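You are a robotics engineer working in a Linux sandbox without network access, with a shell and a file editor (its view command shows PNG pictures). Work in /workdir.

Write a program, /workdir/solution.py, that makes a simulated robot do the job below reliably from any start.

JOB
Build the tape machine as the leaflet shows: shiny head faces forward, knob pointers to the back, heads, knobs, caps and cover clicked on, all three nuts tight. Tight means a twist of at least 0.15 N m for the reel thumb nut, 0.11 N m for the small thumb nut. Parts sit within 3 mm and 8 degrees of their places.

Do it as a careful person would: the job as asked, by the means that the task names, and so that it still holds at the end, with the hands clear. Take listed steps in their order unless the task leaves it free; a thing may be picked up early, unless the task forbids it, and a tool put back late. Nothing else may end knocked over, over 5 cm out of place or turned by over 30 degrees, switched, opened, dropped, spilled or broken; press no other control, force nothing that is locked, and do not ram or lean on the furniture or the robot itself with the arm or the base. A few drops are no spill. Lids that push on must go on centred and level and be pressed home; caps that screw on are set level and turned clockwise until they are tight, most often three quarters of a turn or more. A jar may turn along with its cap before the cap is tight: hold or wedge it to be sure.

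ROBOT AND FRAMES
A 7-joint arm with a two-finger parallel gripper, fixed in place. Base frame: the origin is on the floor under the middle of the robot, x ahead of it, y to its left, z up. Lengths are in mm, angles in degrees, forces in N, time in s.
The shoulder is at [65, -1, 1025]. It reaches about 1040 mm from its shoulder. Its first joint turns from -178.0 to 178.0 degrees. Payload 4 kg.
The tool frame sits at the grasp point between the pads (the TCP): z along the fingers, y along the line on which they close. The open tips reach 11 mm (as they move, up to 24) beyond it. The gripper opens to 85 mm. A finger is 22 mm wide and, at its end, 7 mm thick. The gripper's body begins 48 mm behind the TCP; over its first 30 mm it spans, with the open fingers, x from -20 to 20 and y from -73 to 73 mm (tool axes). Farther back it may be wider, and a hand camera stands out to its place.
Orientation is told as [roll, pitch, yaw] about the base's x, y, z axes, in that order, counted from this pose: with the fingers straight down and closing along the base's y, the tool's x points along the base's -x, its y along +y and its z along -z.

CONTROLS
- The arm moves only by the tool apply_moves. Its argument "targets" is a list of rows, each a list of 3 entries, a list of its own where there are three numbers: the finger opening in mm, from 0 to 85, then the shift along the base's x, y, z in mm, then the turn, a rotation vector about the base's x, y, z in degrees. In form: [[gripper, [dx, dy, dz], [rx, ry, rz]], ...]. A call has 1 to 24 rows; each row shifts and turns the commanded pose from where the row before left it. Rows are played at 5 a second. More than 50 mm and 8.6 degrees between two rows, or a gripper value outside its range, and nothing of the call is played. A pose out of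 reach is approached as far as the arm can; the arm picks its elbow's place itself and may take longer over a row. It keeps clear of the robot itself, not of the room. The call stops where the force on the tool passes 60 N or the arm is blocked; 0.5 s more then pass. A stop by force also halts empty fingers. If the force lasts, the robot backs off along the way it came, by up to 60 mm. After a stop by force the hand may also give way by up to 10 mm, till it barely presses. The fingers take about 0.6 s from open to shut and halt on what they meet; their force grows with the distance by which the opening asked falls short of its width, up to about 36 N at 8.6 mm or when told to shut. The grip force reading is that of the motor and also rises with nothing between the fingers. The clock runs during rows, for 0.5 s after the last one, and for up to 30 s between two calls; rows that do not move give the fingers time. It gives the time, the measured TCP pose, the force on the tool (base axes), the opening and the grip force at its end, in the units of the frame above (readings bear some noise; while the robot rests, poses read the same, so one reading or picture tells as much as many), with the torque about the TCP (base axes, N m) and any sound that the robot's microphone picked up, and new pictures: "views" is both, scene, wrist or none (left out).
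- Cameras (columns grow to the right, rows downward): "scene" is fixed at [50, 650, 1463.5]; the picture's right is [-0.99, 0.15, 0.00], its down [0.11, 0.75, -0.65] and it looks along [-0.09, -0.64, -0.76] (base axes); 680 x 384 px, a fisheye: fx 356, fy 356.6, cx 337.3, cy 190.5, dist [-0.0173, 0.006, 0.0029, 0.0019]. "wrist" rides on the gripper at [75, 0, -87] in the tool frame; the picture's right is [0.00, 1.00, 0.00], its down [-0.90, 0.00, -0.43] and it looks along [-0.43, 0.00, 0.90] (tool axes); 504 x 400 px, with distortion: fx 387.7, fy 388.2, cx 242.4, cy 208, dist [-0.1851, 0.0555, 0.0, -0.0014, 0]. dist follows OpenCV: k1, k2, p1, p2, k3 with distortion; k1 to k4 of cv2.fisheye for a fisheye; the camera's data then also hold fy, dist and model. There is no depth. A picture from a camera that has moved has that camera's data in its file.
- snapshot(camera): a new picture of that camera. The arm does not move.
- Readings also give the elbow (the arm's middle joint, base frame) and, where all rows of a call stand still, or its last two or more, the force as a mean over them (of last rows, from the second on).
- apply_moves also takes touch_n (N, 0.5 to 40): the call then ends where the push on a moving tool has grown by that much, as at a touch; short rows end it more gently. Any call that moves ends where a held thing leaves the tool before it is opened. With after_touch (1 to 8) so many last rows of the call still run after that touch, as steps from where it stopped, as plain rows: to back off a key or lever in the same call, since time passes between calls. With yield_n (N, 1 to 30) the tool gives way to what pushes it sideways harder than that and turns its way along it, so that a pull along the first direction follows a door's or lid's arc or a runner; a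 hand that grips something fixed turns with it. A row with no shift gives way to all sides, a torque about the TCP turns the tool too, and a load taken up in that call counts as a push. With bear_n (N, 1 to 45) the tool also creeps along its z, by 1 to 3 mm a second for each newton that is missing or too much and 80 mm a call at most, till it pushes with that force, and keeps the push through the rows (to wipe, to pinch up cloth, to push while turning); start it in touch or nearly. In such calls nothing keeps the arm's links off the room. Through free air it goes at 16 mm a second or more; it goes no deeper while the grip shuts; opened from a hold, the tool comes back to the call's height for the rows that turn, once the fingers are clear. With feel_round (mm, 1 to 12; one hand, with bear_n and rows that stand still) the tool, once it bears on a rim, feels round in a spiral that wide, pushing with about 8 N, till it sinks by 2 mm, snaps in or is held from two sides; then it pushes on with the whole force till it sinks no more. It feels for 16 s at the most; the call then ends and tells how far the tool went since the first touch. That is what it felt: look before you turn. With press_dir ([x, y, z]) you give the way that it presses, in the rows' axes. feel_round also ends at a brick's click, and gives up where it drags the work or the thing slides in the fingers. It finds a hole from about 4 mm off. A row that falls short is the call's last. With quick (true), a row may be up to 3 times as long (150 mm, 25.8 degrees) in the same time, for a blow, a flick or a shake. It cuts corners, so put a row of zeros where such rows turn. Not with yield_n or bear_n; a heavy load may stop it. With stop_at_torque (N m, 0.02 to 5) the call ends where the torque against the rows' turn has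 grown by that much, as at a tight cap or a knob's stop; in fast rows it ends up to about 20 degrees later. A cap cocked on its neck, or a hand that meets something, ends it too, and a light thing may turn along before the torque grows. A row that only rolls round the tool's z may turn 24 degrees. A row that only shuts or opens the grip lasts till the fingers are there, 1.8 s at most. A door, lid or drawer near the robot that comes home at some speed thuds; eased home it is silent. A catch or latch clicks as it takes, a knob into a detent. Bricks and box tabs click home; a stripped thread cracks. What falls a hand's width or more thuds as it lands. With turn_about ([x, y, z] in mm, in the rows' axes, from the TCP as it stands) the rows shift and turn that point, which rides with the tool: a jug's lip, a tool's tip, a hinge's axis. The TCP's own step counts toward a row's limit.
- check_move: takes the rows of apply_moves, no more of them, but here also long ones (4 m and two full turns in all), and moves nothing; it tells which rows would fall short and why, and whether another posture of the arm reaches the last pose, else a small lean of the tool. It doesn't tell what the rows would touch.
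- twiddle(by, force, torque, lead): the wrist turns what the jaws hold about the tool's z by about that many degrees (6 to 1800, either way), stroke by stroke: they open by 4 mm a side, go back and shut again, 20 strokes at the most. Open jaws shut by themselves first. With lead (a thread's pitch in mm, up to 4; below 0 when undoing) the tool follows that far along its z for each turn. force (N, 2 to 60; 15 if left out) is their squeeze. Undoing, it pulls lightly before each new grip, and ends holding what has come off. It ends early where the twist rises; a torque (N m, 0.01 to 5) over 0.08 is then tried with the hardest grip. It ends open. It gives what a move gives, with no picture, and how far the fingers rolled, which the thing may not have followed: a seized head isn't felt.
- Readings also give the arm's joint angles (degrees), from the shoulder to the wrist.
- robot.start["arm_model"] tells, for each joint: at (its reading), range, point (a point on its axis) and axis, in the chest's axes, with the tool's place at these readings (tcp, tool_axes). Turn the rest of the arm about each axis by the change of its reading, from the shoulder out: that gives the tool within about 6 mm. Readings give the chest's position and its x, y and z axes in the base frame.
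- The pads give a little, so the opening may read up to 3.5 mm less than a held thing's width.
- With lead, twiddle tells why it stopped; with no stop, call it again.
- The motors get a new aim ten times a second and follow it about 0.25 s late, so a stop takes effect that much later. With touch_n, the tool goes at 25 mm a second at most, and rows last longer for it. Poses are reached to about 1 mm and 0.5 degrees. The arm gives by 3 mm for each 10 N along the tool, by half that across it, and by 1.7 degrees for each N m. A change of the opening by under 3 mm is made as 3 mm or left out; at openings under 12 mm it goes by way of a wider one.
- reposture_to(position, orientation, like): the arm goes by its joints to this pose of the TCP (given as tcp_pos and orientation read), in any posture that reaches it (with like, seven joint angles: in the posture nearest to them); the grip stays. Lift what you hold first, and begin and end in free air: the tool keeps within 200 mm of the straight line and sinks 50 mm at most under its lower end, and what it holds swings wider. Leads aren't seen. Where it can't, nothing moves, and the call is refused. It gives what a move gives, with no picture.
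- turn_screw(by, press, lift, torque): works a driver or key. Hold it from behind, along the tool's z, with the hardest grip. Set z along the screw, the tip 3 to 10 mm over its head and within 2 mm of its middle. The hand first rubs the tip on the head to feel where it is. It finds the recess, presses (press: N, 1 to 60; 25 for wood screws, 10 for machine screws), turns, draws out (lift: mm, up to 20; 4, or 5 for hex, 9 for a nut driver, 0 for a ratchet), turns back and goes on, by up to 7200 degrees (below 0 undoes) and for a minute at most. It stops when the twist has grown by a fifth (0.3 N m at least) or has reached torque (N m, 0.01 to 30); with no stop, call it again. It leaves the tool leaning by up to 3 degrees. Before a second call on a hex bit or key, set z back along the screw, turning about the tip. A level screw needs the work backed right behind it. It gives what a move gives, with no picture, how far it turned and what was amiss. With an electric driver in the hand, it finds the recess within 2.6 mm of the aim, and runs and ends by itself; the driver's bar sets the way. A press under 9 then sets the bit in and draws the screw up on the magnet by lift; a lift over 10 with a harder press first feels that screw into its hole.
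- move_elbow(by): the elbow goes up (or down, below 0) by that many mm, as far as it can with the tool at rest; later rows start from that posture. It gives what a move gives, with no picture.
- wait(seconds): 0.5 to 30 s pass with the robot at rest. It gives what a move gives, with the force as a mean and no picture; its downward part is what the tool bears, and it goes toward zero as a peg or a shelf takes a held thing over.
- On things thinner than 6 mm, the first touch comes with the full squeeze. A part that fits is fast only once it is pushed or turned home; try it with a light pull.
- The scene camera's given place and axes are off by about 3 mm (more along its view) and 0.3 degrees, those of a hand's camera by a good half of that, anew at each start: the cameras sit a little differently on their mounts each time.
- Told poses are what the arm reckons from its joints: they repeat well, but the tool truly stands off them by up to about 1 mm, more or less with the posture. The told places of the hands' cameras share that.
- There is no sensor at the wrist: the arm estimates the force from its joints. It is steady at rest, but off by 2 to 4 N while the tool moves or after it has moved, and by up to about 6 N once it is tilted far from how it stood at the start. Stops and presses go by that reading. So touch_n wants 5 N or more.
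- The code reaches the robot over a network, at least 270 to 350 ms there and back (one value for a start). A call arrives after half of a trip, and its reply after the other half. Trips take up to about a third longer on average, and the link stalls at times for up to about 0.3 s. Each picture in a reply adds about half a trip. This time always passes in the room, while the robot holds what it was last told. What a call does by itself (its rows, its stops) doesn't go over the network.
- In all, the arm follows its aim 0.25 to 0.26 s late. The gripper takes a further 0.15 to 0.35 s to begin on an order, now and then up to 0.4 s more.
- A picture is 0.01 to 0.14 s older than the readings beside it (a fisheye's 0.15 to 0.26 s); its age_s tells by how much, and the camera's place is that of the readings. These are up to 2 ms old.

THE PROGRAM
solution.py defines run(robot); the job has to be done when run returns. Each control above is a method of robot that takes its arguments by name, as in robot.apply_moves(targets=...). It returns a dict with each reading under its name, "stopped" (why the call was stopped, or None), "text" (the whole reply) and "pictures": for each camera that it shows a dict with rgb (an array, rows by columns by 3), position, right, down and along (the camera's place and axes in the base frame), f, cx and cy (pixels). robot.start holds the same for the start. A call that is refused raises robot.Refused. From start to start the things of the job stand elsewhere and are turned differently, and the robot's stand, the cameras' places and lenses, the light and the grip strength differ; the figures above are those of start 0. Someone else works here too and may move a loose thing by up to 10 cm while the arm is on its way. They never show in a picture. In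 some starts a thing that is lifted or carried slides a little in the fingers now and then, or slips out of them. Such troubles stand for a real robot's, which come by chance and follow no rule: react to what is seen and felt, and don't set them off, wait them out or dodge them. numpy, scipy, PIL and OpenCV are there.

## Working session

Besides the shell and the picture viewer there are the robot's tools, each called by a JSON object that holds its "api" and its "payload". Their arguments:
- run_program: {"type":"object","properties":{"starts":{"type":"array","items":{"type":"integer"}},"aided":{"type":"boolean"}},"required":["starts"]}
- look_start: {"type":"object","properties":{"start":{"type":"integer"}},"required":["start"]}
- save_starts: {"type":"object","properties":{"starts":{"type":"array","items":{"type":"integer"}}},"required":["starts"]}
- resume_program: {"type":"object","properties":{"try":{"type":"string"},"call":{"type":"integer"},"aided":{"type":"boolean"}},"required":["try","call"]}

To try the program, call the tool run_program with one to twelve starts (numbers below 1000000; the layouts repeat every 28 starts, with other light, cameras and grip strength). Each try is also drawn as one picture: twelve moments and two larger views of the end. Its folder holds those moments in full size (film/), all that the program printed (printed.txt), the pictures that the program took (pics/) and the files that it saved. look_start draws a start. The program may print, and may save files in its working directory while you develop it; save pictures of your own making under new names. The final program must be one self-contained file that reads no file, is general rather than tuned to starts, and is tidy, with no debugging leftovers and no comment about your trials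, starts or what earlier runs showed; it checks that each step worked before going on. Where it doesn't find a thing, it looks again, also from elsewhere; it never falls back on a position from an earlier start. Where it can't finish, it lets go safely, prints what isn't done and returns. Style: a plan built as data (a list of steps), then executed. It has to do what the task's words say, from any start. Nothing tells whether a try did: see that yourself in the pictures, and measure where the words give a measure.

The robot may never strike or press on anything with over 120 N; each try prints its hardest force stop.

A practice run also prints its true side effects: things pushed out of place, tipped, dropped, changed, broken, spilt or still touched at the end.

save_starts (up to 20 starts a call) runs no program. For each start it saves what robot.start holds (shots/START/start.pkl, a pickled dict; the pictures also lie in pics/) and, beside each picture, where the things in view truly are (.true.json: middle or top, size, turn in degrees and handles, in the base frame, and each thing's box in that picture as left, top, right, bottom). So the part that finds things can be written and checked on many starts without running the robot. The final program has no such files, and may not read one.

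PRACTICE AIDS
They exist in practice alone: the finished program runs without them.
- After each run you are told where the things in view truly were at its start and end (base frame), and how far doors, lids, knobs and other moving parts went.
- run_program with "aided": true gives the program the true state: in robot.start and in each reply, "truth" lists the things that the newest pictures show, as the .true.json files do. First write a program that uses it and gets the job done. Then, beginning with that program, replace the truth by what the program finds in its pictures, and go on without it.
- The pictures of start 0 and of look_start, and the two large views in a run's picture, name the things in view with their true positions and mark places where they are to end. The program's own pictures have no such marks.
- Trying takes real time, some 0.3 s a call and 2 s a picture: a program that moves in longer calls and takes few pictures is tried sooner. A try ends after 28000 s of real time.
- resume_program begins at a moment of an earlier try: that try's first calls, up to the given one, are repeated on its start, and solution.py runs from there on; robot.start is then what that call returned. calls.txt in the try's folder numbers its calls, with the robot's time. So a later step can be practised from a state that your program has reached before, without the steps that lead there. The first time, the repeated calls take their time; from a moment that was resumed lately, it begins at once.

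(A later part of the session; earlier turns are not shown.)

```bash
cd /workdir; wc -l src/* dev/* tools/*; cat src/10_head.py src/20_kit.py
```

```text
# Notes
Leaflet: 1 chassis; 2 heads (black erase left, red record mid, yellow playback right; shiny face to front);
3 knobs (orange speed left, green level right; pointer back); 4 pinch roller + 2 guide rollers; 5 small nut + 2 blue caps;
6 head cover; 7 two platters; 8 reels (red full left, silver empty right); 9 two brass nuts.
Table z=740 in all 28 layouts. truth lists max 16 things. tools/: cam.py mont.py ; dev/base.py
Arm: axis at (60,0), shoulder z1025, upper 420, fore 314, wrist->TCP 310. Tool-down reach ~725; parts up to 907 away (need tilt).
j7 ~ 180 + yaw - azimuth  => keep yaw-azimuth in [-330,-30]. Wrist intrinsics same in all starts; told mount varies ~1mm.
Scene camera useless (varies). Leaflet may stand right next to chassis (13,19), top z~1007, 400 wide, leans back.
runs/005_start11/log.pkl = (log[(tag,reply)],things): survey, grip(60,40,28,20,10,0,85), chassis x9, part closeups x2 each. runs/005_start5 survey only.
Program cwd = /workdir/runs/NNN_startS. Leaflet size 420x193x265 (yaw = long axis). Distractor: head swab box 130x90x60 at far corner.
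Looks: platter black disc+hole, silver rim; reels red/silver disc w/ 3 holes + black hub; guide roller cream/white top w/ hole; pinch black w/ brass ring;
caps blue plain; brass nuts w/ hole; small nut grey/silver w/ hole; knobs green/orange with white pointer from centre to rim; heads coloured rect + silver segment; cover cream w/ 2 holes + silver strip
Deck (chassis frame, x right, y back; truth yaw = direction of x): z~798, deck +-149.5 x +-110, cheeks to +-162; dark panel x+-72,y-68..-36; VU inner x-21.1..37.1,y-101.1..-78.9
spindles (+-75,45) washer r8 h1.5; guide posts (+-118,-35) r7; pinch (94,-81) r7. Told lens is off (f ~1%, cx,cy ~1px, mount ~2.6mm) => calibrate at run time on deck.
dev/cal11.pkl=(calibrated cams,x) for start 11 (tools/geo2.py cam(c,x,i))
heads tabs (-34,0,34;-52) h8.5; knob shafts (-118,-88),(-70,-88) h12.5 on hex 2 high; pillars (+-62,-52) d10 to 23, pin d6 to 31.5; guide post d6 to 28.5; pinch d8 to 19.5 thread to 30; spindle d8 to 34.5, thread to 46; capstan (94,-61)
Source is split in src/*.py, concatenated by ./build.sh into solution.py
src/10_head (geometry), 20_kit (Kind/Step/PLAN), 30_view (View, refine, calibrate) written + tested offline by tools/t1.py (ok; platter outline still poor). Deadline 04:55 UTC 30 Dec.
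     148 src/10_head.py
     157 src/20_kit.py
     276 src/30_view.py
     172 src/50_arm.py
     115 src/60_bench.py
     111 src/70_scout.py
     285 src/80_build.py
      27 dev/base.py
      20 dev/cal008.pkl
   13848 dev/cal11.pkl
      19 dev/e1.py
      62 dev/e2.py
      15 dev/e3.py
      24 dev/e4.py
       7 dev/e5.py
      13 dev/e6.py
       1 dev/m11.npy
      24 dev/rec.py
      19 dev/state.pkl
      17 tools/cam.py
      11 tools/dat.py
       9 tools/ed.py
      40 tools/geo1.py
      58 tools/geo2.py
      39 tools/geo3.py
      23 tools/lay.py
      21 tools/ld.py
       6 tools/lg.py
      16 tools/mont.py
       3 tools/nt.sh
      12 tools/pk.py
      11 tools/prep.py
      14 tools/q.py
      37 tools/st.py
       7 tools/stats.py
       8 tools/sv.py
      22 tools/t1.py
      14 tools/t2.py
      18 tools/v1.py
   15729 total
"""Builds the tape machine from its kit, in the order of the leaflet.

Lengths are in mm, angles in degrees, forces in N. A pose is a 4 x 4 matrix.
The hand's frame sits at the TCP: z points back along the fingers, y along the
line on which they close, and the hand camera stands on its -x side.
The deck's frame sits in the middle of the chassis' top: x right, y to the back.
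A part's frame sits in the middle of its foot.
"""
from copy import copy
from dataclasses import dataclass, field, replace

import cv2
import numpy as np
from scipy.ndimage import gaussian_filter1d
from scipy.optimize import least_squares
from scipy.spatial import KDTree
from scipy.spatial.transform import Rotation


# ---------------------------------------------------------------- geometry

def pose(x=0.0, y=0.0, z=0.0, yaw=0.0, pitch=0.0, roll=0.0):
    matrix = np.eye(4)
    matrix[:3, :3] = Rotation.from_euler("xyz", [roll, pitch, yaw], degrees=True).as_matrix()
    matrix[:3, 3] = x, y, z
    return matrix


def place_of(frame):
    return frame[:3, 3]


def yaw_of(frame):
    return np.degrees(np.arctan2(-frame[0, 1], frame[1, 1]))


def inverse(frame):
    return np.linalg.inv(frame)


def carry(frame, points):
    """Takes points given in a frame into that frame's parent."""
    return np.asarray(points, float) @ frame[:3, :3].T + frame[:3, 3]


def raised(frame, height):
    return pose(z=height) @ frame


def wrap(angle):
    return (angle + 180.0) % 360.0 - 180.0


def length(vectors):
    return np.linalg.norm(vectors, axis=-1)


def gap(a, b):
    """The level distance between two poses."""
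    return length(a[:2, 3] - b[:2, 3])


def turn_between(a, b):
    return Rotation.from_matrix(b[:3, :3] @ a[:3, :3].T).as_rotvec(degrees=True)


def grid(*axes):
    return np.stack(np.meshgrid(*axes, indexing="ij"), -1).reshape(-1, len(axes)).astype(float)


def span(half, step):
    count = int(round(half / step))
    return np.arange(-count, count + 1) * step


# An outline has a row for each of its points: the place, the outward normal,
# and how the colour inside differs from that outside.
ANY = (0.0, 0.0, 0.0)
LIGHTER = (0.58, 0.58, 0.58)
DARKER = (-0.58, -0.58, -0.58)
YELLOWER = (0.56, 0.24, -0.8)
BLUER = (-0.7, 0.0, 0.7)


def circle(radius, z, tint=ANY, x=0.0, y=0.0, count=36):
    angle = np.arange(count) * 2 * np.pi / count
    normal = np.c_[np.cos(angle), np.sin(angle), np.zeros(count)]
    return np.c_[normal * radius + (x, y, z), normal, np.tile(tint, (count, 1))]


def rectangle(left, right, front, back, z, tint=ANY, step=1.5):
    corners = np.array([(left, front, z), (right, front, z), (right, back, z), (left, back, z)], float)
    sides = []
    for a, b in zip(corners, np.roll(corners, -1, 0)):
        count = max(1, int(length(b - a) / step) - 1)
        points = np.linspace(a, b, count + 2)[1:-1]
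        normal = np.cross(b - a, (0, 0, 1)) / length(b - a)
        sides.append(np.c_[points, np.tile([*normal, *tint], (count, 1))])
    return np.vstack(sides)


# A tone is the logarithm of red over green, of blue over green and of the brightness, each less that
# of the bench's top close by. A paint is its tone, its tone with a sheen on it, and how far they may be off.
BARE = ((0, 0, -0.6), (0, 0, 0.1), (0.07, 0.08, 0.4))
BLACK = ((0.22, 0.1, -0.8), (0.19, 0.15, -0.25), (0.11, 0.14, 0.35))
HOLE = ((0.3, -0.5, -1.8), (0.25, 0, -0.4), (0.4, 0.7, 0.5))
STEEL = ((0.23, 0.07, 0.2), (0.17, 0.14, 0.85), (0.1, 0.12, 0.35))
WHITE = ((0.23, 0.09, 0.75), (0.14, 0.17, 1.0), (0.13, 0.12, 0.35))
CREAM = ((0.24, 0.03, 0.55), (0.2, 0.09, 0.9), (0.09, 0.12, 0.35))
BRASS = ((0.44, -0.62, -0.15), (0.38, -0.5, 0.55), (0.1, 0.2, 0.4))
DULL_BRASS = ((0.34, -0.3, -0.3), (0.42, -0.55, 0.3), (0.13, 0.25, 0.45))
YELLOW = ((0.4, -1.1, 0.2), (0.35, -0.55, 0.5), (0.1, 0.22, 0.45))
ORANGE = ((0.73, -0.6, 0.1), (0.6, -0.25, 0.42), (0.12, 0.18, 0.45))
RED = ((1.2, 0.0, -0.15), (0.8, 0.07, 0.25), (0.22, 0.2, 0.45))
DEEP_RED = ((1.5, -0.27, -0.6), (0.8, 0.05, 0.1), (0.3, 0.25, 0.45))
GREEN = ((-0.15, -0.18, -0.05), (-0.11, -0.13, 0.15), (0.07, 0.08, 0.4))
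BLUE = ((-0.3, 0.74, -0.05), (-0.07, 0.52, 0.35), (0.16, 0.18, 0.5))
SLATE = ((0.05, 0.23, 0.1), (0.05, 0.22, 0.7), (0.08, 0.08, 0.4))
WOOD = ((0.56, -0.23, -0.1), (0.45, -0.1, 0.3), (0.15, 0.15, 0.5))
DIAL = ((0.25, -0.12, 0.55), (0.24, -0.08, 0.95), (0.12, 0.15, 0.4))


@dataclass
class Look:
    """How a thing looks from above, at a height over its foot."""
    height: float
    step: float     # the grain at which it is sought
    face: tuple     # a paint and the points that show it
    rim: np.ndarray    # points just beyond it, where its ground shows
    marks: tuple = ()  # more paints with their points

    def patches(self, ground):
        """Each paint with its points, and the share of the score that is left if it is not there."""
        return [(*self.face, 0.0), (ground, self.rim, 0.05)] + [(*mark, 0.3) for mark in self.marks]


def rings(*radii):
    return np.vstack([circle(radius, 0, count=24)[:, :2] for radius in radii])


def border(x, y):
    return rectangle(-x, x, -y, y, 0, step=4.0)[:, :2]


def patch(half_x, half_y, step, x=0.0, y=0.0):
    return grid(span(half_x, step), span(half_y, step)) + (x, y)


# ---------------------------------------------------------------- the kit

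BENCH_Z = 740.0
DECK_Z = BENCH_Z + 58.0


@dataclass(eq=False)
class Kind:
    name: str
    count: int
    size: tuple            # along its x, y and z
    look: Look
    outline: np.ndarray    # the edges that show from above
    fit: str               # "loose", "click" or "screw"
    symmetry: int = 0      # the turn after which it is the same again; 0 if round
    flats: tuple = ()      # the turns of the hand that grip it; any if empty
    hub: tuple = ()        # width and foot height of what is gripped, if not the whole part
    torque: float = 0.0
    middle: float = 0.0    # how far along y its middle lies from its bore

    @property
    def height(self):
        return self.size[2]

    @property
    def radius(self):
        return max(self.size[:2]) / 2

    def width(self, turn=0.0):
        """What the fingers span when the hand is turned so against the part."""
        if self.hub:
            return self.hub[0]
        return self.size[1] if abs(np.cos(np.radians(turn))) > 0.7 else self.size[0]

    def hold(self, turn, lean=0.0, roll=0.0):
        """The hand's pose in the part's frame when it grips it, turned, leaned and rolled so."""
        foot = self.hub[1] if self.hub else 0.0
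        wall, width = self.height - foot, self.width(turn)
        sine, cosine = np.sin(np.radians(lean)), np.cos(np.radians(lean))
        corner = 11 * cosine - min(11 * cosine, 0.25 * wall * cosine / max(abs(sine), 1e-6))
        tips = max(4.0 if self.fit == "screw" else 2.0, wall - 14, 1 + (width / 2 + 11) * abs(np.sin(np.radians(roll))))
        return (pose(0, self.middle, foot + tips + 11 * abs(sine), turn)
                @ pose(x=-np.sign(lean) * corner, pitch=lean, roll=roll) @ pose(z=tip_depth(width)))

    def body(self):
        """Points on the part's upper and lower rims."""
        x, y = self.size[0] / 2, self.size[1] / 2
        if self.flats:
            rims = [rectangle(-x, x, self.middle - y, self.middle + y, z, step=2.0) for z in (0, self.height)]
        elif self.hub:
            rims = [circle(x, 0), circle(x, self.hub[1], count=72), circle(self.hub[0] / 2, self.height)]
        else:
            rims = [circle(x, 0), circle(x, self.height)]
        return np.vstack(rims)[:, :3]


def head(name, paint):
    arc = circle(1, 0, count=24)[15:22]
    arc[:, :3], arc[:, 3:5] = arc[:, :3] * (8.9, 5.1, 0) + (0, -6.9, 19.5), arc[:, 3:5] * (0.7, 1)
    look = Look(20, 1.5, (paint, patch(6, 4, 2)), rings(16), [(STEEL, patch(4, 0, 2, y=-9.3))])
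    outline = np.vstack([rectangle(-8.8, 8.8, -6.8, 6.8, 20.0), arc])
    return Kind(name, 1, (18, 19, 20), look, outline, "click", 360, (0, 90, 180, 270), middle=-2.5)


def knob(name, paint):
    look = Look(17, 1.5, (paint, rings(5, 7.5)), rings(15), [(WHITE, patch(0, 3, 1.5, y=5.5))])
    outline = np.vstack([circle(10.2, 17.0), rectangle(-1.3, 1.3, 0, 10.6, 18.0, LIGHTER, 1.0)])
    return Kind(name, 1, (22, 22, 18), look, outline, "click", 360)


def reel(name, paint):
    look = Look(14, 3.0, (paint, rings(42, 46)), rings(57), [(BLACK, rings(8))])
    outline = np.vstack([circle(50.0, 14.0, count=60), circle(15.0, 24.0, count=24)])
    return Kind(name, 1, (100, 100, 24), look, outline, "loose", hub=(30, 14))


def ring(name, count, width, height, paint, fit, torque=0.0):
    radius = width / 2
    look = Look(height, 1.5, (paint, rings(6, radius - 2.5)), rings(radius + 4), [(HOLE, rings(1))])
    outline = np.vstack([circle(radius, height), circle(3.25, height, DARKER, count=20)])
    return Kind(name, count, (width, width, height), look, outline, fit, torque=torque)


ERASE_HEAD = head("erase head", BLACK)
RECORD_HEAD = head("record head", RED)
PLAY_HEAD = head("playback head", YELLOW)
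SPEED_KNOB = knob("speed knob", ORANGE)
LEVEL_KNOB = knob("level knob", GREEN)
GUIDE_ROLLER = ring("guide roller", 2, 23.4, 18, WHITE, "loose")
PINCH_ROLLER = Kind(
    "rubber pinch roller", 1, (28, 28, 18), Look(18, 1.5, (BLACK, rings(9.5, 12)), rings(18), [(DULL_BRASS, rings(5.5))]),
    np.vstack([circle(14.0, 18), circle(7.0, 18, LIGHTER, count=24), circle(4.25, 18, DARKER, count=20)]), "loose")
SMALL_NUT = ring("small thumb nut", 1, 22.4, 13, STEEL, "screw", torque=0.11)
CAP = Kind("roller cap", 2, (18, 18, 12), Look(12, 1.5, (BLUE, rings(3, 6)), rings(13)), circle(8.6, 11.3), "click")
COVER = Kind(
    "head cover", 1, (142, 28, 10), Look(10, 3.0, (CREAM, border(68, 10)), border(78, 21)),
    np.vstack([rectangle(-71, 71, -14, 14, 10, LIGHTER, 4.0)]
              + [circle(3.3, 10, DARKER, x, count=16) for x in (-62, 62)]), "click", 180, (0, 180))
PLATTER = Kind("reel platter", 2, (56, 56, 10), Look(10, 2.0, (BLACK, rings(10, 17, 23)), rings(33)),
               np.vstack([circle(26.3, 10, DARKER, count=48), circle(4.2, 10, DARKER, count=16)]), "loose")
FULL_REEL = reel("full reel", DEEP_RED)
EMPTY_REEL = reel("empty reel", STEEL)
REEL_NUT = ring("reel thumb nut", 2, 26.4, 15, BRASS, "screw", torque=0.15)


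@dataclass(eq=False)
class Step:
    panel: int       # the number of its picture in the leaflet
    kind: Kind
    seat: tuple      # where the part's foot ends, in the deck's frame
    entry: float     # the height of the tip of the post that it goes on

    @property
    def rise(self):
        return self.entry - self.seat[2]

    def __str__(self):
        side = "" if self.kind.count == 1 else "left " if self.seat[0] < 0 else "right "
        return f"step {self.panel}, {side}{self.kind.name}"


PLAN = [
    Step(2, ERASE_HEAD, (-34, -52, 0), 8.5),
    Step(2, RECORD_HEAD, (0, -52, 0), 8.5),
    Step(2, PLAY_HEAD, (34, -52, 0), 8.5),
    Step(3, SPEED_KNOB, (-118, -88, 1.5), 12.5),
    Step(3, LEVEL_KNOB, (-70, -88, 1.5), 12.5),
    Step(4, GUIDE_ROLLER, (-118, -35, 2), 29),
    Step(4, GUIDE_ROLLER, (118, -35, 2), 29),
    Step(4, PINCH_ROLLER, (94, -81, 2), 30),
    Step(5, SMALL_NUT, (94, -81, 20), 30),
    Step(5, CAP, (-118, -35, 21), 29),
    Step(5, CAP, (118, -35, 21), 29),
    Step(6, COVER, (0, -52, 24), 32),
    Step(7, PLATTER, (-75, 45, 2), 46),
    Step(7, PLATTER, (75, 45, 2), 46),
    Step(8, FULL_REEL, (-75, 45, 12), 46),
    Step(8, EMPTY_REEL, (75, 45, 12), 46),
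    Step(9, REEL_NUT, (-75, 45, 36), 46),
    Step(9, REEL_NUT, (75, 45, 36), 46),
]
KINDS = list(dict.fromkeys(step.kind for step in PLAN))

# What stands on the bare deck: x, y, radius and height.
POSTS = [(-75, 45, 4, 46), (75, 45, 4, 46), (-118, -35, 3, 29), (118, -35, 3, 29), (94, -81, 4, 30),
         (94, -61, 3, 22), (-62, -52, 5, 32), (62, -52, 5, 32), (-118, -88, 3, 12.5), (-70, -88, 3, 12.5),
         (-34, -52, 4, 8.5), (0, -52, 4, 8.5), (34, -52, 4, 8.5)]
WASHERS = [(-75, 45, 7.9), (75, 45, 7.9), (-118, -35, 6.9), (118, -35, 6.9), (94, -81, 6.9)]
DECK_OUTLINE = np.vstack(
    [rectangle(-149.2, 149.2, -109.6, 109.6, 0, LIGHTER, 10.0),
     rectangle(-72.1, 72.1, -68.1, -35.9, 0, DARKER, 5.0),
     rectangle(-21.1, 37.1, -101.1, -78.9, 0, LIGHTER, 3.0)]
    + [circle(radius, 1.7, YELLOWER, x, y, 16) for x, y, radius in WASHERS])
DECK_LOOK = Look(0, 5.0, (SLATE, np.vstack([border(140, 100), border(100, 60)])), border(178, 128),
                 [(WOOD, grid([-156, 156], span(100, 10))), (DIAL, patch(24, 6, 6, 8, -90))])
```

```bash
cd /workdir; cat src/30_view.py src/50_arm.py
```

```text
# ---------------------------------------------------------------- pictures

def tip_depth(opening):
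    """How far the finger tips reach beyond the TCP; they swing on links."""
    return 24.0 - 0.92 * (57.15 - np.sqrt(57.15 ** 2 - (opening / 2 - 4.9) ** 2))


def finger_boxes(opening):
    """Both fingers as boxes in the hand's frame, each a pair of opposite corners."""
    y, z = opening / 2, -tip_depth(opening)
    left = np.array([[(-11, y, z), (11, y + 7.5, z + 14)],
                     [(-11, y, z + 14), (11, y + 15, z + 38)],
                     [(-19, y, z + 38), (19, y + 34, z + 56)],
                     [(-20, y, z + 56), (20, min(y + 50, 73), z + 80)]])
    return np.sort(np.vstack([left, left * (1, -1, 1)]), axis=1)


def sample(image, pixels):
    """The image's values at any array of pixel places; zero outside of it."""
    flat = pixels.reshape(-1, 2).astype(np.float32)
    rows = np.resize(flat, (-(-len(flat) // 1024), 1024, 2))
    values = cv2.remap(image, rows, None, cv2.INTER_LINEAR)
    return values.reshape(rows.size // 2, -1)[:len(flat)].reshape(pixels.shape[:-1] + image.shape[2:])


def tones(rgb):
    logs = np.log(rgb + 4)
    return np.stack([logs[..., 0] - logs[..., 1], logs[..., 2] - logs[..., 1], logs.mean(-1)], -1)


def likeness(tone, paint):
    plain, sheen, spread = np.float32(paint)
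    offset, way = (tone - plain) / spread, (sheen - plain) / spread
    offset -= np.clip(offset @ way / (way @ way), 0, 1)[..., None] * way
    return 1 / (1 + 0.25 * (offset * offset).sum(-1) ** 2)


def bench_tone(views):
    """The tone of the green bench top in today's light."""
    seen = np.vstack([tones(view.rgb)[view.clear > 0] for view in views])[::7]
    tone = np.array([-0.12, -0.31, 4.1])
    for reach in (0.17, 0.12, 0.08, 0.06):
        near = seen[length(seen[:, :2] - tone[:2]) < reach]
        tone = np.median(near, 0) if len(near) > 200 else tone
    return tone


class View:
    """A picture of the hand camera.

    `lens` is shared by all views and corrects the camera's told data: its place (3),
    its axes (3), its focal length, its centre (2) and its distortion.
    """

    def __init__(self, reply, lens):
        self.told = reply["pictures"]["wrist"]
        self.lens = lens
        self.hand = pose(*reply["tcp_pos"], *reply["orientation"][::-1])
        u, _, v = np.linalg.svd([self.told[axis] for axis in ("right", "down", "along")])
        self.axes = u @ v
        self.rgb = cv2.GaussianBlur(np.asarray(self.told["rgb"], np.float32), (0, 0), 0.7)
        self.tone = None
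        self.clear = np.zeros(self.rgb.shape[:2], np.float32)
        self.clear[4:-4, 4:-4] = 1
        fingers = [grid(*np.linspace(low - 1, high + 1, 4).T) for low, high in finger_boxes(reply["gripper_width"])]
        self.clear = self.without(carry(self.hand, points) for points in fingers).clear

    def without(self, bodies):
        """The view less what lies behind some convex bodies, each given by its points."""
        view = copy(self)
        view.clear = self.clear.copy()
        for points in bodies:
            pixels = self.project(points)
            pixels = pixels[pixels[:, 0] > -999]
            if len(pixels) > 2:
                cv2.fillConvexPoly(view.clear, cv2.convexHull(pixels.round().astype(np.int32)), 0)
        return view

    def balance(self, bench):
        """Takes the light's colour and its shadows out of the picture's tones."""
        tone = tones(self.rgb) - np.float32(bench)
        weight = ((length(tone[..., :2]) < 0.1) * self.clear)[..., None]
        ground = np.zeros(3, np.float32)
        for blur in (61, 15):
            ground = ((cv2.blur(cv2.blur(tone * weight, (blur, blur)), (blur, blur)) + 0.02 * ground)
                      / (cv2.blur(cv2.blur(weight, (blur, blur)), (blur, blur))[..., None] + 0.02))
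        self.tone = tone - ground * np.float32([0.5, 0.5, 1])
        return self

    def footprint(self, level):
        """The middle of what the picture shows at a level, and about how far that reaches."""
        distance = (self.eye[2] - level) / max(-self.axes[2, 2], 0.5)
        return (self.eye + distance * self.axes[2])[:2], 0.95 * distance

    @property
    def eye(self):
        return self.told["position"] + self.lens[:3] @ self.axes

    def project(self, points, lens=None):
        lens, told = self.lens if lens is None else lens, self.told
        axes = cv2.Rodrigues(np.radians(lens[3:6]))[0] @ self.axes
        local = (points - (told["position"] + lens[:3] @ self.axes)) @ axes.T
        depth = np.maximum(local[..., 2], 1e-3)
        x, y = local[..., 0] / depth, local[..., 1] / depth
        r2 = x * x + y * y
        k1, k2, p1, p2, k3 = told["dist"]
        bend = 1 + r2 * (k1 + lens[9] / 100 + r2 * (k2 + r2 * k3))
        zoom = 1 + lens[6] / 100
        pixels = np.stack([
            (x * bend + 2 * p1 * x * y + p2 * (r2 + 2 * x * x)) * told["f"] * zoom + told["cx"] + lens[7],
            (y * bend + 2 * p2 * x * y + p1 * (r2 + 2 * y * y)) * told["fy"] * zoom + told["cy"] + lens[8]], -1)
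        pixels[r2 > 2.5] = -1000
        return pixels

    def shows(self, points):
        return sample(self.clear, self.project(points)) > 0.99

    def trace(self, outline, frame, lens=None):
        """The outline's pixels and its outward normals in the picture."""
        pixels = self.project(carry(frame, outline[:, :3]), lens)
        along = self.project(carry(frame, outline[:, :3] + 0.1 * np.cross((0, 0, 1), outline[:, 3:6])), lens) - pixels
        normals = np.c_[-along[:, 1], along[:, 0]]
        return pixels, normals / (length(normals)[:, None] + 1e-9)

    def edges(self, outline, frame, reach, lens=None):
        """The edges within `reach` pixels of an outline: which points have one, where, and its normal."""
        pixels, normals = self.trace(outline, frame, lens)
        offsets = span(reach + 0.5, 0.1)
        across = pixels[:, None] + offsets[:, None] * normals[:, None]
        fall = -10 * gaussian_filter1d(sample(self.rgb, across), 5, axis=1, order=1, mode="nearest")
        strength = contrast(fall, outline[:, None, 6:])
        best = strength.argmax(1)
        found = ((strength.max(1) > 4) & (np.abs(offsets[best]) < reach)
                 & (sample(self.clear, across).min(1) > 0.99))
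        return found, across[np.arange(len(best)), best][found], normals[found]

    def match(self, outline, frame, shifts, blur=1.0):
        """For each level shift of an outline, how well edges lie along it (0 to 1)."""
        _, normals = self.trace(outline, frame)
        pixels = self.project(carry(frame, outline[:, :3]) + np.c_[shifts, np.zeros(len(shifts))][:, None])
        across, along = normals * blur, normals[:, ::-1] * (blur, -blur)
        inside, outside = sample(self.rgb, pixels - across), sample(self.rgb, pixels + across)
        clutter = length(sample(self.rgb, pixels - along) - sample(self.rgb, pixels + along))
        strength = np.maximum(contrast(inside - outside, outline[:, 6:]) - clutter, 0)
        strength /= strength + 6 + 0.04 * length(inside + outside)
        shown = sample(self.clear, pixels) > 0.99
        return (strength * shown).sum(1) / np.maximum(shown.sum(1), 0.6 * len(outline))

    def search(self, outline, frame, reach, step, turns=(0.0,)):
        """The best match of an outline near a pose, and its score."""
        shifts = grid(span(reach, step), span(reach, step))
        blur = max(1.0, 0.7 * step * self.told["f"] / length(self.eye - place_of(frame)))
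        scores = np.array([self.match(outline, frame @ pose(yaw=turn), shifts, blur) for turn in turns])
        turn, shift = np.unravel_index(scores.argmax(), scores.shape)
        return pose(*shifts[shift]) @ frame @ pose(yaw=turns[turn]), scores.max()

    def score(self, outline, frame):
        return self.match(outline, frame, np.zeros((1, 2)))[0]


def contrast(difference, tint):
    return np.where(tint.any(-1), (difference * tint).sum(-1), length(difference))


def misfit(view, points, edges, lens=None):
    """How far points lie off their edges, with stray edges counting little."""
    found, pixels, normals = edges
    error = ((view.project(points[found], lens) - pixels) * normals).sum(1) / 0.4
    return np.sign(error) * np.sqrt(np.log1p(error * error))


def refine(views, outline, frame, spread, reaches=(3.0, 2.0, 1.5)):
    """Draws an outline on to the edges in some views.

    `spread` tells how far each argument of pose() may be off; at zero it is held.
    """
    spread = np.array(spread, float)
    change = np.zeros(len(spread))
    for reach in reaches:
        edges = [view.edges(outline, frame @ pose(*change * spread), reach) for view in views]

        def errors(trial):
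            points = carry(frame @ pose(*trial * spread), outline[:, :3])
            return np.concatenate([misfit(view, points, e) for view, e in zip(views, edges)] + [trial])

        change = least_squares(errors, change, max_nfev=15).x
    return frame @ pose(*change * spread)


def calibrate(views, deck, lens):
    """Fits the lens (in place) and the deck's pose to views of the deck from all round."""
    lens_spread = np.array([2, 2, 2, 0.2, 0.2, 0.2, 1, 1.5, 1.5, 0.5])
    arm_spread = np.array([0.2, 0.2, 0.2, 0.03, 0.03, 0.03])

    def unpack(values):
        lenses = [values[4:14] + np.r_[slack * arm_spread, np.zeros(4)] for slack in values[14:].reshape(-1, 6)]
        return deck @ pose(*values[:4]), lenses

    values = np.r_[np.zeros(4), lens, np.zeros(6 * len(views))]
    for reach in (7.0, 4.0, 2.5, 1.5):
        frame, lenses = unpack(values)
        edges = [view.edges(DECK_OUTLINE, frame, reach, own) for view, own in zip(views, lenses)]

        def errors(trial):
            frame, lenses = unpack(trial)
            points = carry(frame, DECK_OUTLINE[:, :3])
            priors = [[(frame[2, 3] - DECK_Z) / 0.3], trial[4:14] / lens_spread, trial[14:]]
            return np.concatenate([misfit(view, points, e, own) for view, e, own in zip(views, edges, lenses)]
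                                  + priors)

        values = least_squares(errors, values, max_nfev=10).x
    lens[:] = values[4:14]
    return unpack(values)[0]


def paint_maps(views, paints, places):
    """For each paint, how well any of the views shows it at some places."""
    maps = np.zeros((len(paints), *places.shape[:-1]), np.float32)
    for view in views:
        pixels = view.project(places)
        tone, shown = sample(view.tone, pixels), sample(view.clear, pixels)
        maps = np.maximum(maps, [likeness(tone, paint) * shown for paint in paints])
    return maps


def scan(views, look, level, middle, reach, turns=(0.0,), ground=BARE, least=0.2):
    """The poses within reach of a middle where the views show a look, each with its score, best first."""
    patches = look.patches(ground)
    margin = int(max(length(points).max() for _, points, _ in patches) / look.step) + 1
    axis = span(reach + margin * look.step, look.step)
    places = grid(axis + middle[0], axis + middle[1], [level + look.height]).reshape(len(axis), len(axis), 3)
    maps = paint_maps(views, [paint for paint, _, _ in patches], places)
    scores = np.ones((len(turns), *maps.shape[1:]), np.float32)
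    for score, turn in zip(scores, turns):
        for shown, (_, points, floor) in zip(maps, patches):
            kernel = np.zeros((2 * margin + 1,) * 2, np.float32)
            cells = np.round(points @ pose(yaw=turn)[:2, :2].T / look.step).astype(int) + margin
            np.add.at(kernel, tuple(cells.T), 1 / len(points))
            score *= floor + (1 - floor) * cv2.filter2D(shown, -1, kernel, borderType=cv2.BORDER_CONSTANT)
    best = scores.max(0)
    peaks = np.argwhere((best > least) & (best == cv2.dilate(best, np.ones((margin | 1,) * 2))))
    found = [(pose(*places[i, j, :2], level, turns[scores[:, i, j].argmax()]), best[i, j]) for i, j in peaks]
    return sorted(found, key=lambda each: -each[1])


def resemblance(view, look, frame, ground=BARE):
    """How well a view shows a look at a pose."""
    score = 1.0
    for paint, points, floor in look.patches(ground):
        places = carry(frame, np.c_[points, np.full(len(points), look.height)])
        score *= floor + (1 - floor) * paint_maps([view], [paint], places).mean()
    return score


def sharpen(view, kind, frame, turn=8.0):
    """A part's exact pose near a rough one, and how well its edges fit there."""
    if turn > 8 and kind.symmetry:
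        frame, _ = view.search(kind.outline, frame, 6, 1.2, span(turn, 8))
    turns = span(min(8, 150 / kind.radius), 40 / kind.radius) if kind.symmetry else (0.0,)
    frame, _ = view.search(kind.outline, frame, 4 if kind.symmetry else 6, 0.8, turns)
    frame = refine([view], kind.outline, frame, (2, 2, 0, 5 * bool(kind.symmetry)), (2.0, 1.5))
    return frame, view.score(kind.outline, frame)


def spot(view, kind, level, ground=BARE):
    """The parts of a kind that stand at a level in a view: each one's pose and score."""
    look, oblong = kind.look, kind.symmetry == 180
    rough = scan([view], replace(look, marks=()) if kind.symmetry else look, level, *view.footprint(level),
                 np.arange(0, 180, 5.0) if oblong else (0.0,), ground)
    for frame, _ in rough[:kind.count + 3]:
        frame, edges = sharpen(view, kind, frame, 8 if oblong else 180)
        paint = resemblance(view, look, frame, ground)
        if edges > 0.42 and paint > 0.15:
            yield frame, np.sqrt(paint) * edges ** 2


# ---------------------------------------------------------------- the arm

SHOULDER = np.array([60.0, 0.0, 1025.0])
WRIST = (0.0, 0.0, 309.5)
NEAREST, FARTHEST = 262.0, 716.0      # how far the wrist may be from the shoulder
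BODY_BOXES = np.array([[(-38, -66, 62), (38, 66, 145)],        # gripper
                       [(-102, -26, 74), (-20, 26, 125)],      # hand camera
                       [(-85, -48, 135), (47, 48, 200)],       # flange
                       [(-47, -47, 200), (47, 47, 350)]], float)


class Trouble(Exception):
    """Something did not go as it should."""


def bearing(point):
    return np.degrees(np.arctan2(point[1] - SHOULDER[1], point[0] - SHOULDER[0]))


def distance_out(point):
    return length(point[:2] - SHOULDER[:2])


def around(radius, angle, z):
    return np.array([*(SHOULDER[:2] + radius * np.array([np.cos(np.radians(angle)), np.sin(np.radians(angle))])), z])


def stretch(hand):
    return length(carry(hand, WRIST) - SHOULDER)


def reachable(hand):
    return NEAREST <= stretch(hand) <= FARTHEST


def twist_of(hand):
    """The hand's turn against the arm; the last joint has its stops at 0 and 360."""
    return (yaw_of(hand) - bearing(place_of(hand))) % 360


def eased(hand):
    """A pose in free air, leaned outward or inward as far as the arm needs to reach it."""
    outward = pose(*place_of(hand), bearing(place_of(hand)))
    way = -1 if stretch(hand) > FARTHEST else 1
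    for lean in np.arange(0, 50, 0.5):
        leaned = outward @ pose(pitch=way * lean) @ inverse(outward) @ hand
        if reachable(leaned):
            break
    return leaned


def aimed(target, distance, yaw, pitch):
    """The hand's pose from which its camera has a point in the middle of its picture."""
    sight = carry(pose(yaw=yaw, pitch=pitch), np.array([-75, 0, 87]) + distance * np.array([0.43, 0, -0.903]))
    return pose(*(target - sight), yaw, pitch)


def clearance(hand, opening, obstacles, load=()):
    """The least distance of any obstacle point from the hand and its load's boxes; below 0 inside."""
    points = carry(inverse(hand), obstacles[length(obstacles[:, :2] - hand[:2, 3]) < 330])
    boxes = np.vstack([BODY_BOXES, finger_boxes(opening), *load])
    room = 4.0 * (np.arange(len(boxes)) < len(BODY_BOXES))
    headroom = min(30.0, hand[2, 3] + (BODY_BOXES * hand[2, :3]).min(1).sum(1).min() - BENCH_Z - 8)
    points = points[(np.abs(points[:, :2]) < 130).all(1) & (points[:, 2] > -75)]
    if not len(points):
        return headroom
    beyond = np.maximum(boxes[:, None, 0] - points, points - boxes[:, None, 1])
    distances = length(np.maximum(beyond, 0)) + np.minimum(beyond.max(-1), 0)
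    return min(headroom, (distances.min(1) - room).min())


class Arm:
    def __init__(self, robot):
        self.robot = robot
        self.reply = robot.start
        self.opening = min(85.0, self.width)
        self.lens = np.zeros(10)
        self.clicked = False     # whether the last catch to be heard took or let go

    @property
    def hand(self):
        return pose(*self.reply["tcp_pos"], *self.reply["orientation"][::-1])

    @property
    def width(self):
        return self.reply["gripper_width"]

    def call(self, control, **arguments):
        self.reply = getattr(self.robot, control)(**arguments)
        heard = str(self.reply.get("heard"))
        if "snap" in heard or "pop" in heard:
            self.clicked = heard.rfind("snap") > heard.rfind("pop")
        return self.reply

    def rows(self, poses, step):
        rows, last = [], self.hand
        for target in poses:
            shift, turn = place_of(target) - place_of(last), turn_between(last, target)
            count = int(max(length(shift) / step, length(turn) / 8.4)) + 1
            rows += [[float(self.opening), (shift / count).tolist(), (turn / count).tolist()]] * count
            last = target
        return rows

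    def still(self, count):
        return [[float(self.opening), [0, 0, 0], [0, 0, 0]]] * count

    def move(self, *poses, step=48.0, rest=0, look=False, **options):
        """Goes straight through some poses; a stop ends the move."""
        rows = self.rows(poses, step) + self.still(rest + 2 * look)
        for first in range(0, len(rows), 24):
            views = "wrist" if look and first + 24 >= len(rows) else "none"
            self.call("apply_moves", targets=rows[first:first + 24], views=views, **options)
            if self.reply["stopped"]:
                break
        return self.view() if look else self.reply

    def view(self):
        if "wrist" not in (self.reply.get("pictures") or {}):
            self.reply = {**self.reply, "pictures": self.robot.snapshot(camera="wrist")["pictures"]}
        return View(self.reply, self.lens)

    def set_fingers(self, opening, look=False):
        self.opening = float(np.clip(opening, 0, 85))
        self.call("apply_moves", targets=self.still(3), views="wrist" if look else "none")
        return self.view() if look else self.reply

    def bear(self, force, rows=4, **options):
        return self.call("apply_moves", targets=self.still(rows), bear_n=force, **options)

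    def settle(self, target, tolerance=0.15):
        for _ in range(3):
            if length(place_of(self.hand) - place_of(target)) < tolerance:
                break
            self.move(target, rest=1)

    def contorted(self):
        return abs(wrap(self.reply["joint angles"][0] - bearing(carry(self.hand, WRIST)))) > 50

    def unfold(self, height):
        """Brings the arm into its plain posture, the elbow up, in free air."""
        x, y, _ = place_of(self.hand)
        self.move(eased(pose(x, y, max(height, self.hand[2, 3]), yaw_of(self.hand))))
        angle = np.clip(bearing((x, y)), -80, 80)
        self.call("reposture_to", position=around(400, angle, height).tolist(),
                  orientation=[0, 0, wrap(angle + 180)], like=[angle, 15, 0, 80, 0, 85, 0])

    def polar(self, hand, twist):
        roll, pitch, _ = Rotation.from_matrix(hand[:3, :3]).as_euler("xyz", degrees=True)
        return np.array([distance_out(place_of(hand)), bearing(place_of(hand)), hand[2, 3], twist, pitch, roll])

    def route(self, goal, height, inner=None):
        """The poses on a way to a goal: up to a height, round the arm's foot, and down."""
        def whole(hand):
            return Rotation.from_matrix(hand[:3, :3]).as_euler("xyz", degrees=True)[2] - bearing(place_of(hand))

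        joint = self.reply["joint angles"][6] + 180
        start = self.polar(self.hand, joint + wrap(whole(self.hand) - joint))
        end = self.polar(goal, whole(goal) % 360)
        stations = np.array([start, start, start, end, end, end])
        stations[1:-1, 2] = np.maximum(stations[1:-1, 2], height)
        if inner:
            stations[2:4, 0] = np.minimum(stations[2:4, 0], inner)
        poses = []
        for a, b in zip(stations, stations[1:]):
            shift, change = b - a, np.abs(b - a)
            far = length([change[0], change[2], np.radians(change[1]) * max(a[0], b[0])])
            count = int(np.ceil(max(far / 46, length([shift[1] + shift[3], shift[4], shift[5]]) / 8) - 1e-3))
            for radius, angle, z, twist, pitch, roll in np.linspace(a, b, count + 1)[1:]:
                poses.append(eased(pose(*around(radius, angle, z), angle + twist, pitch, roll)))
        return poses[:-1] + [goal]
```

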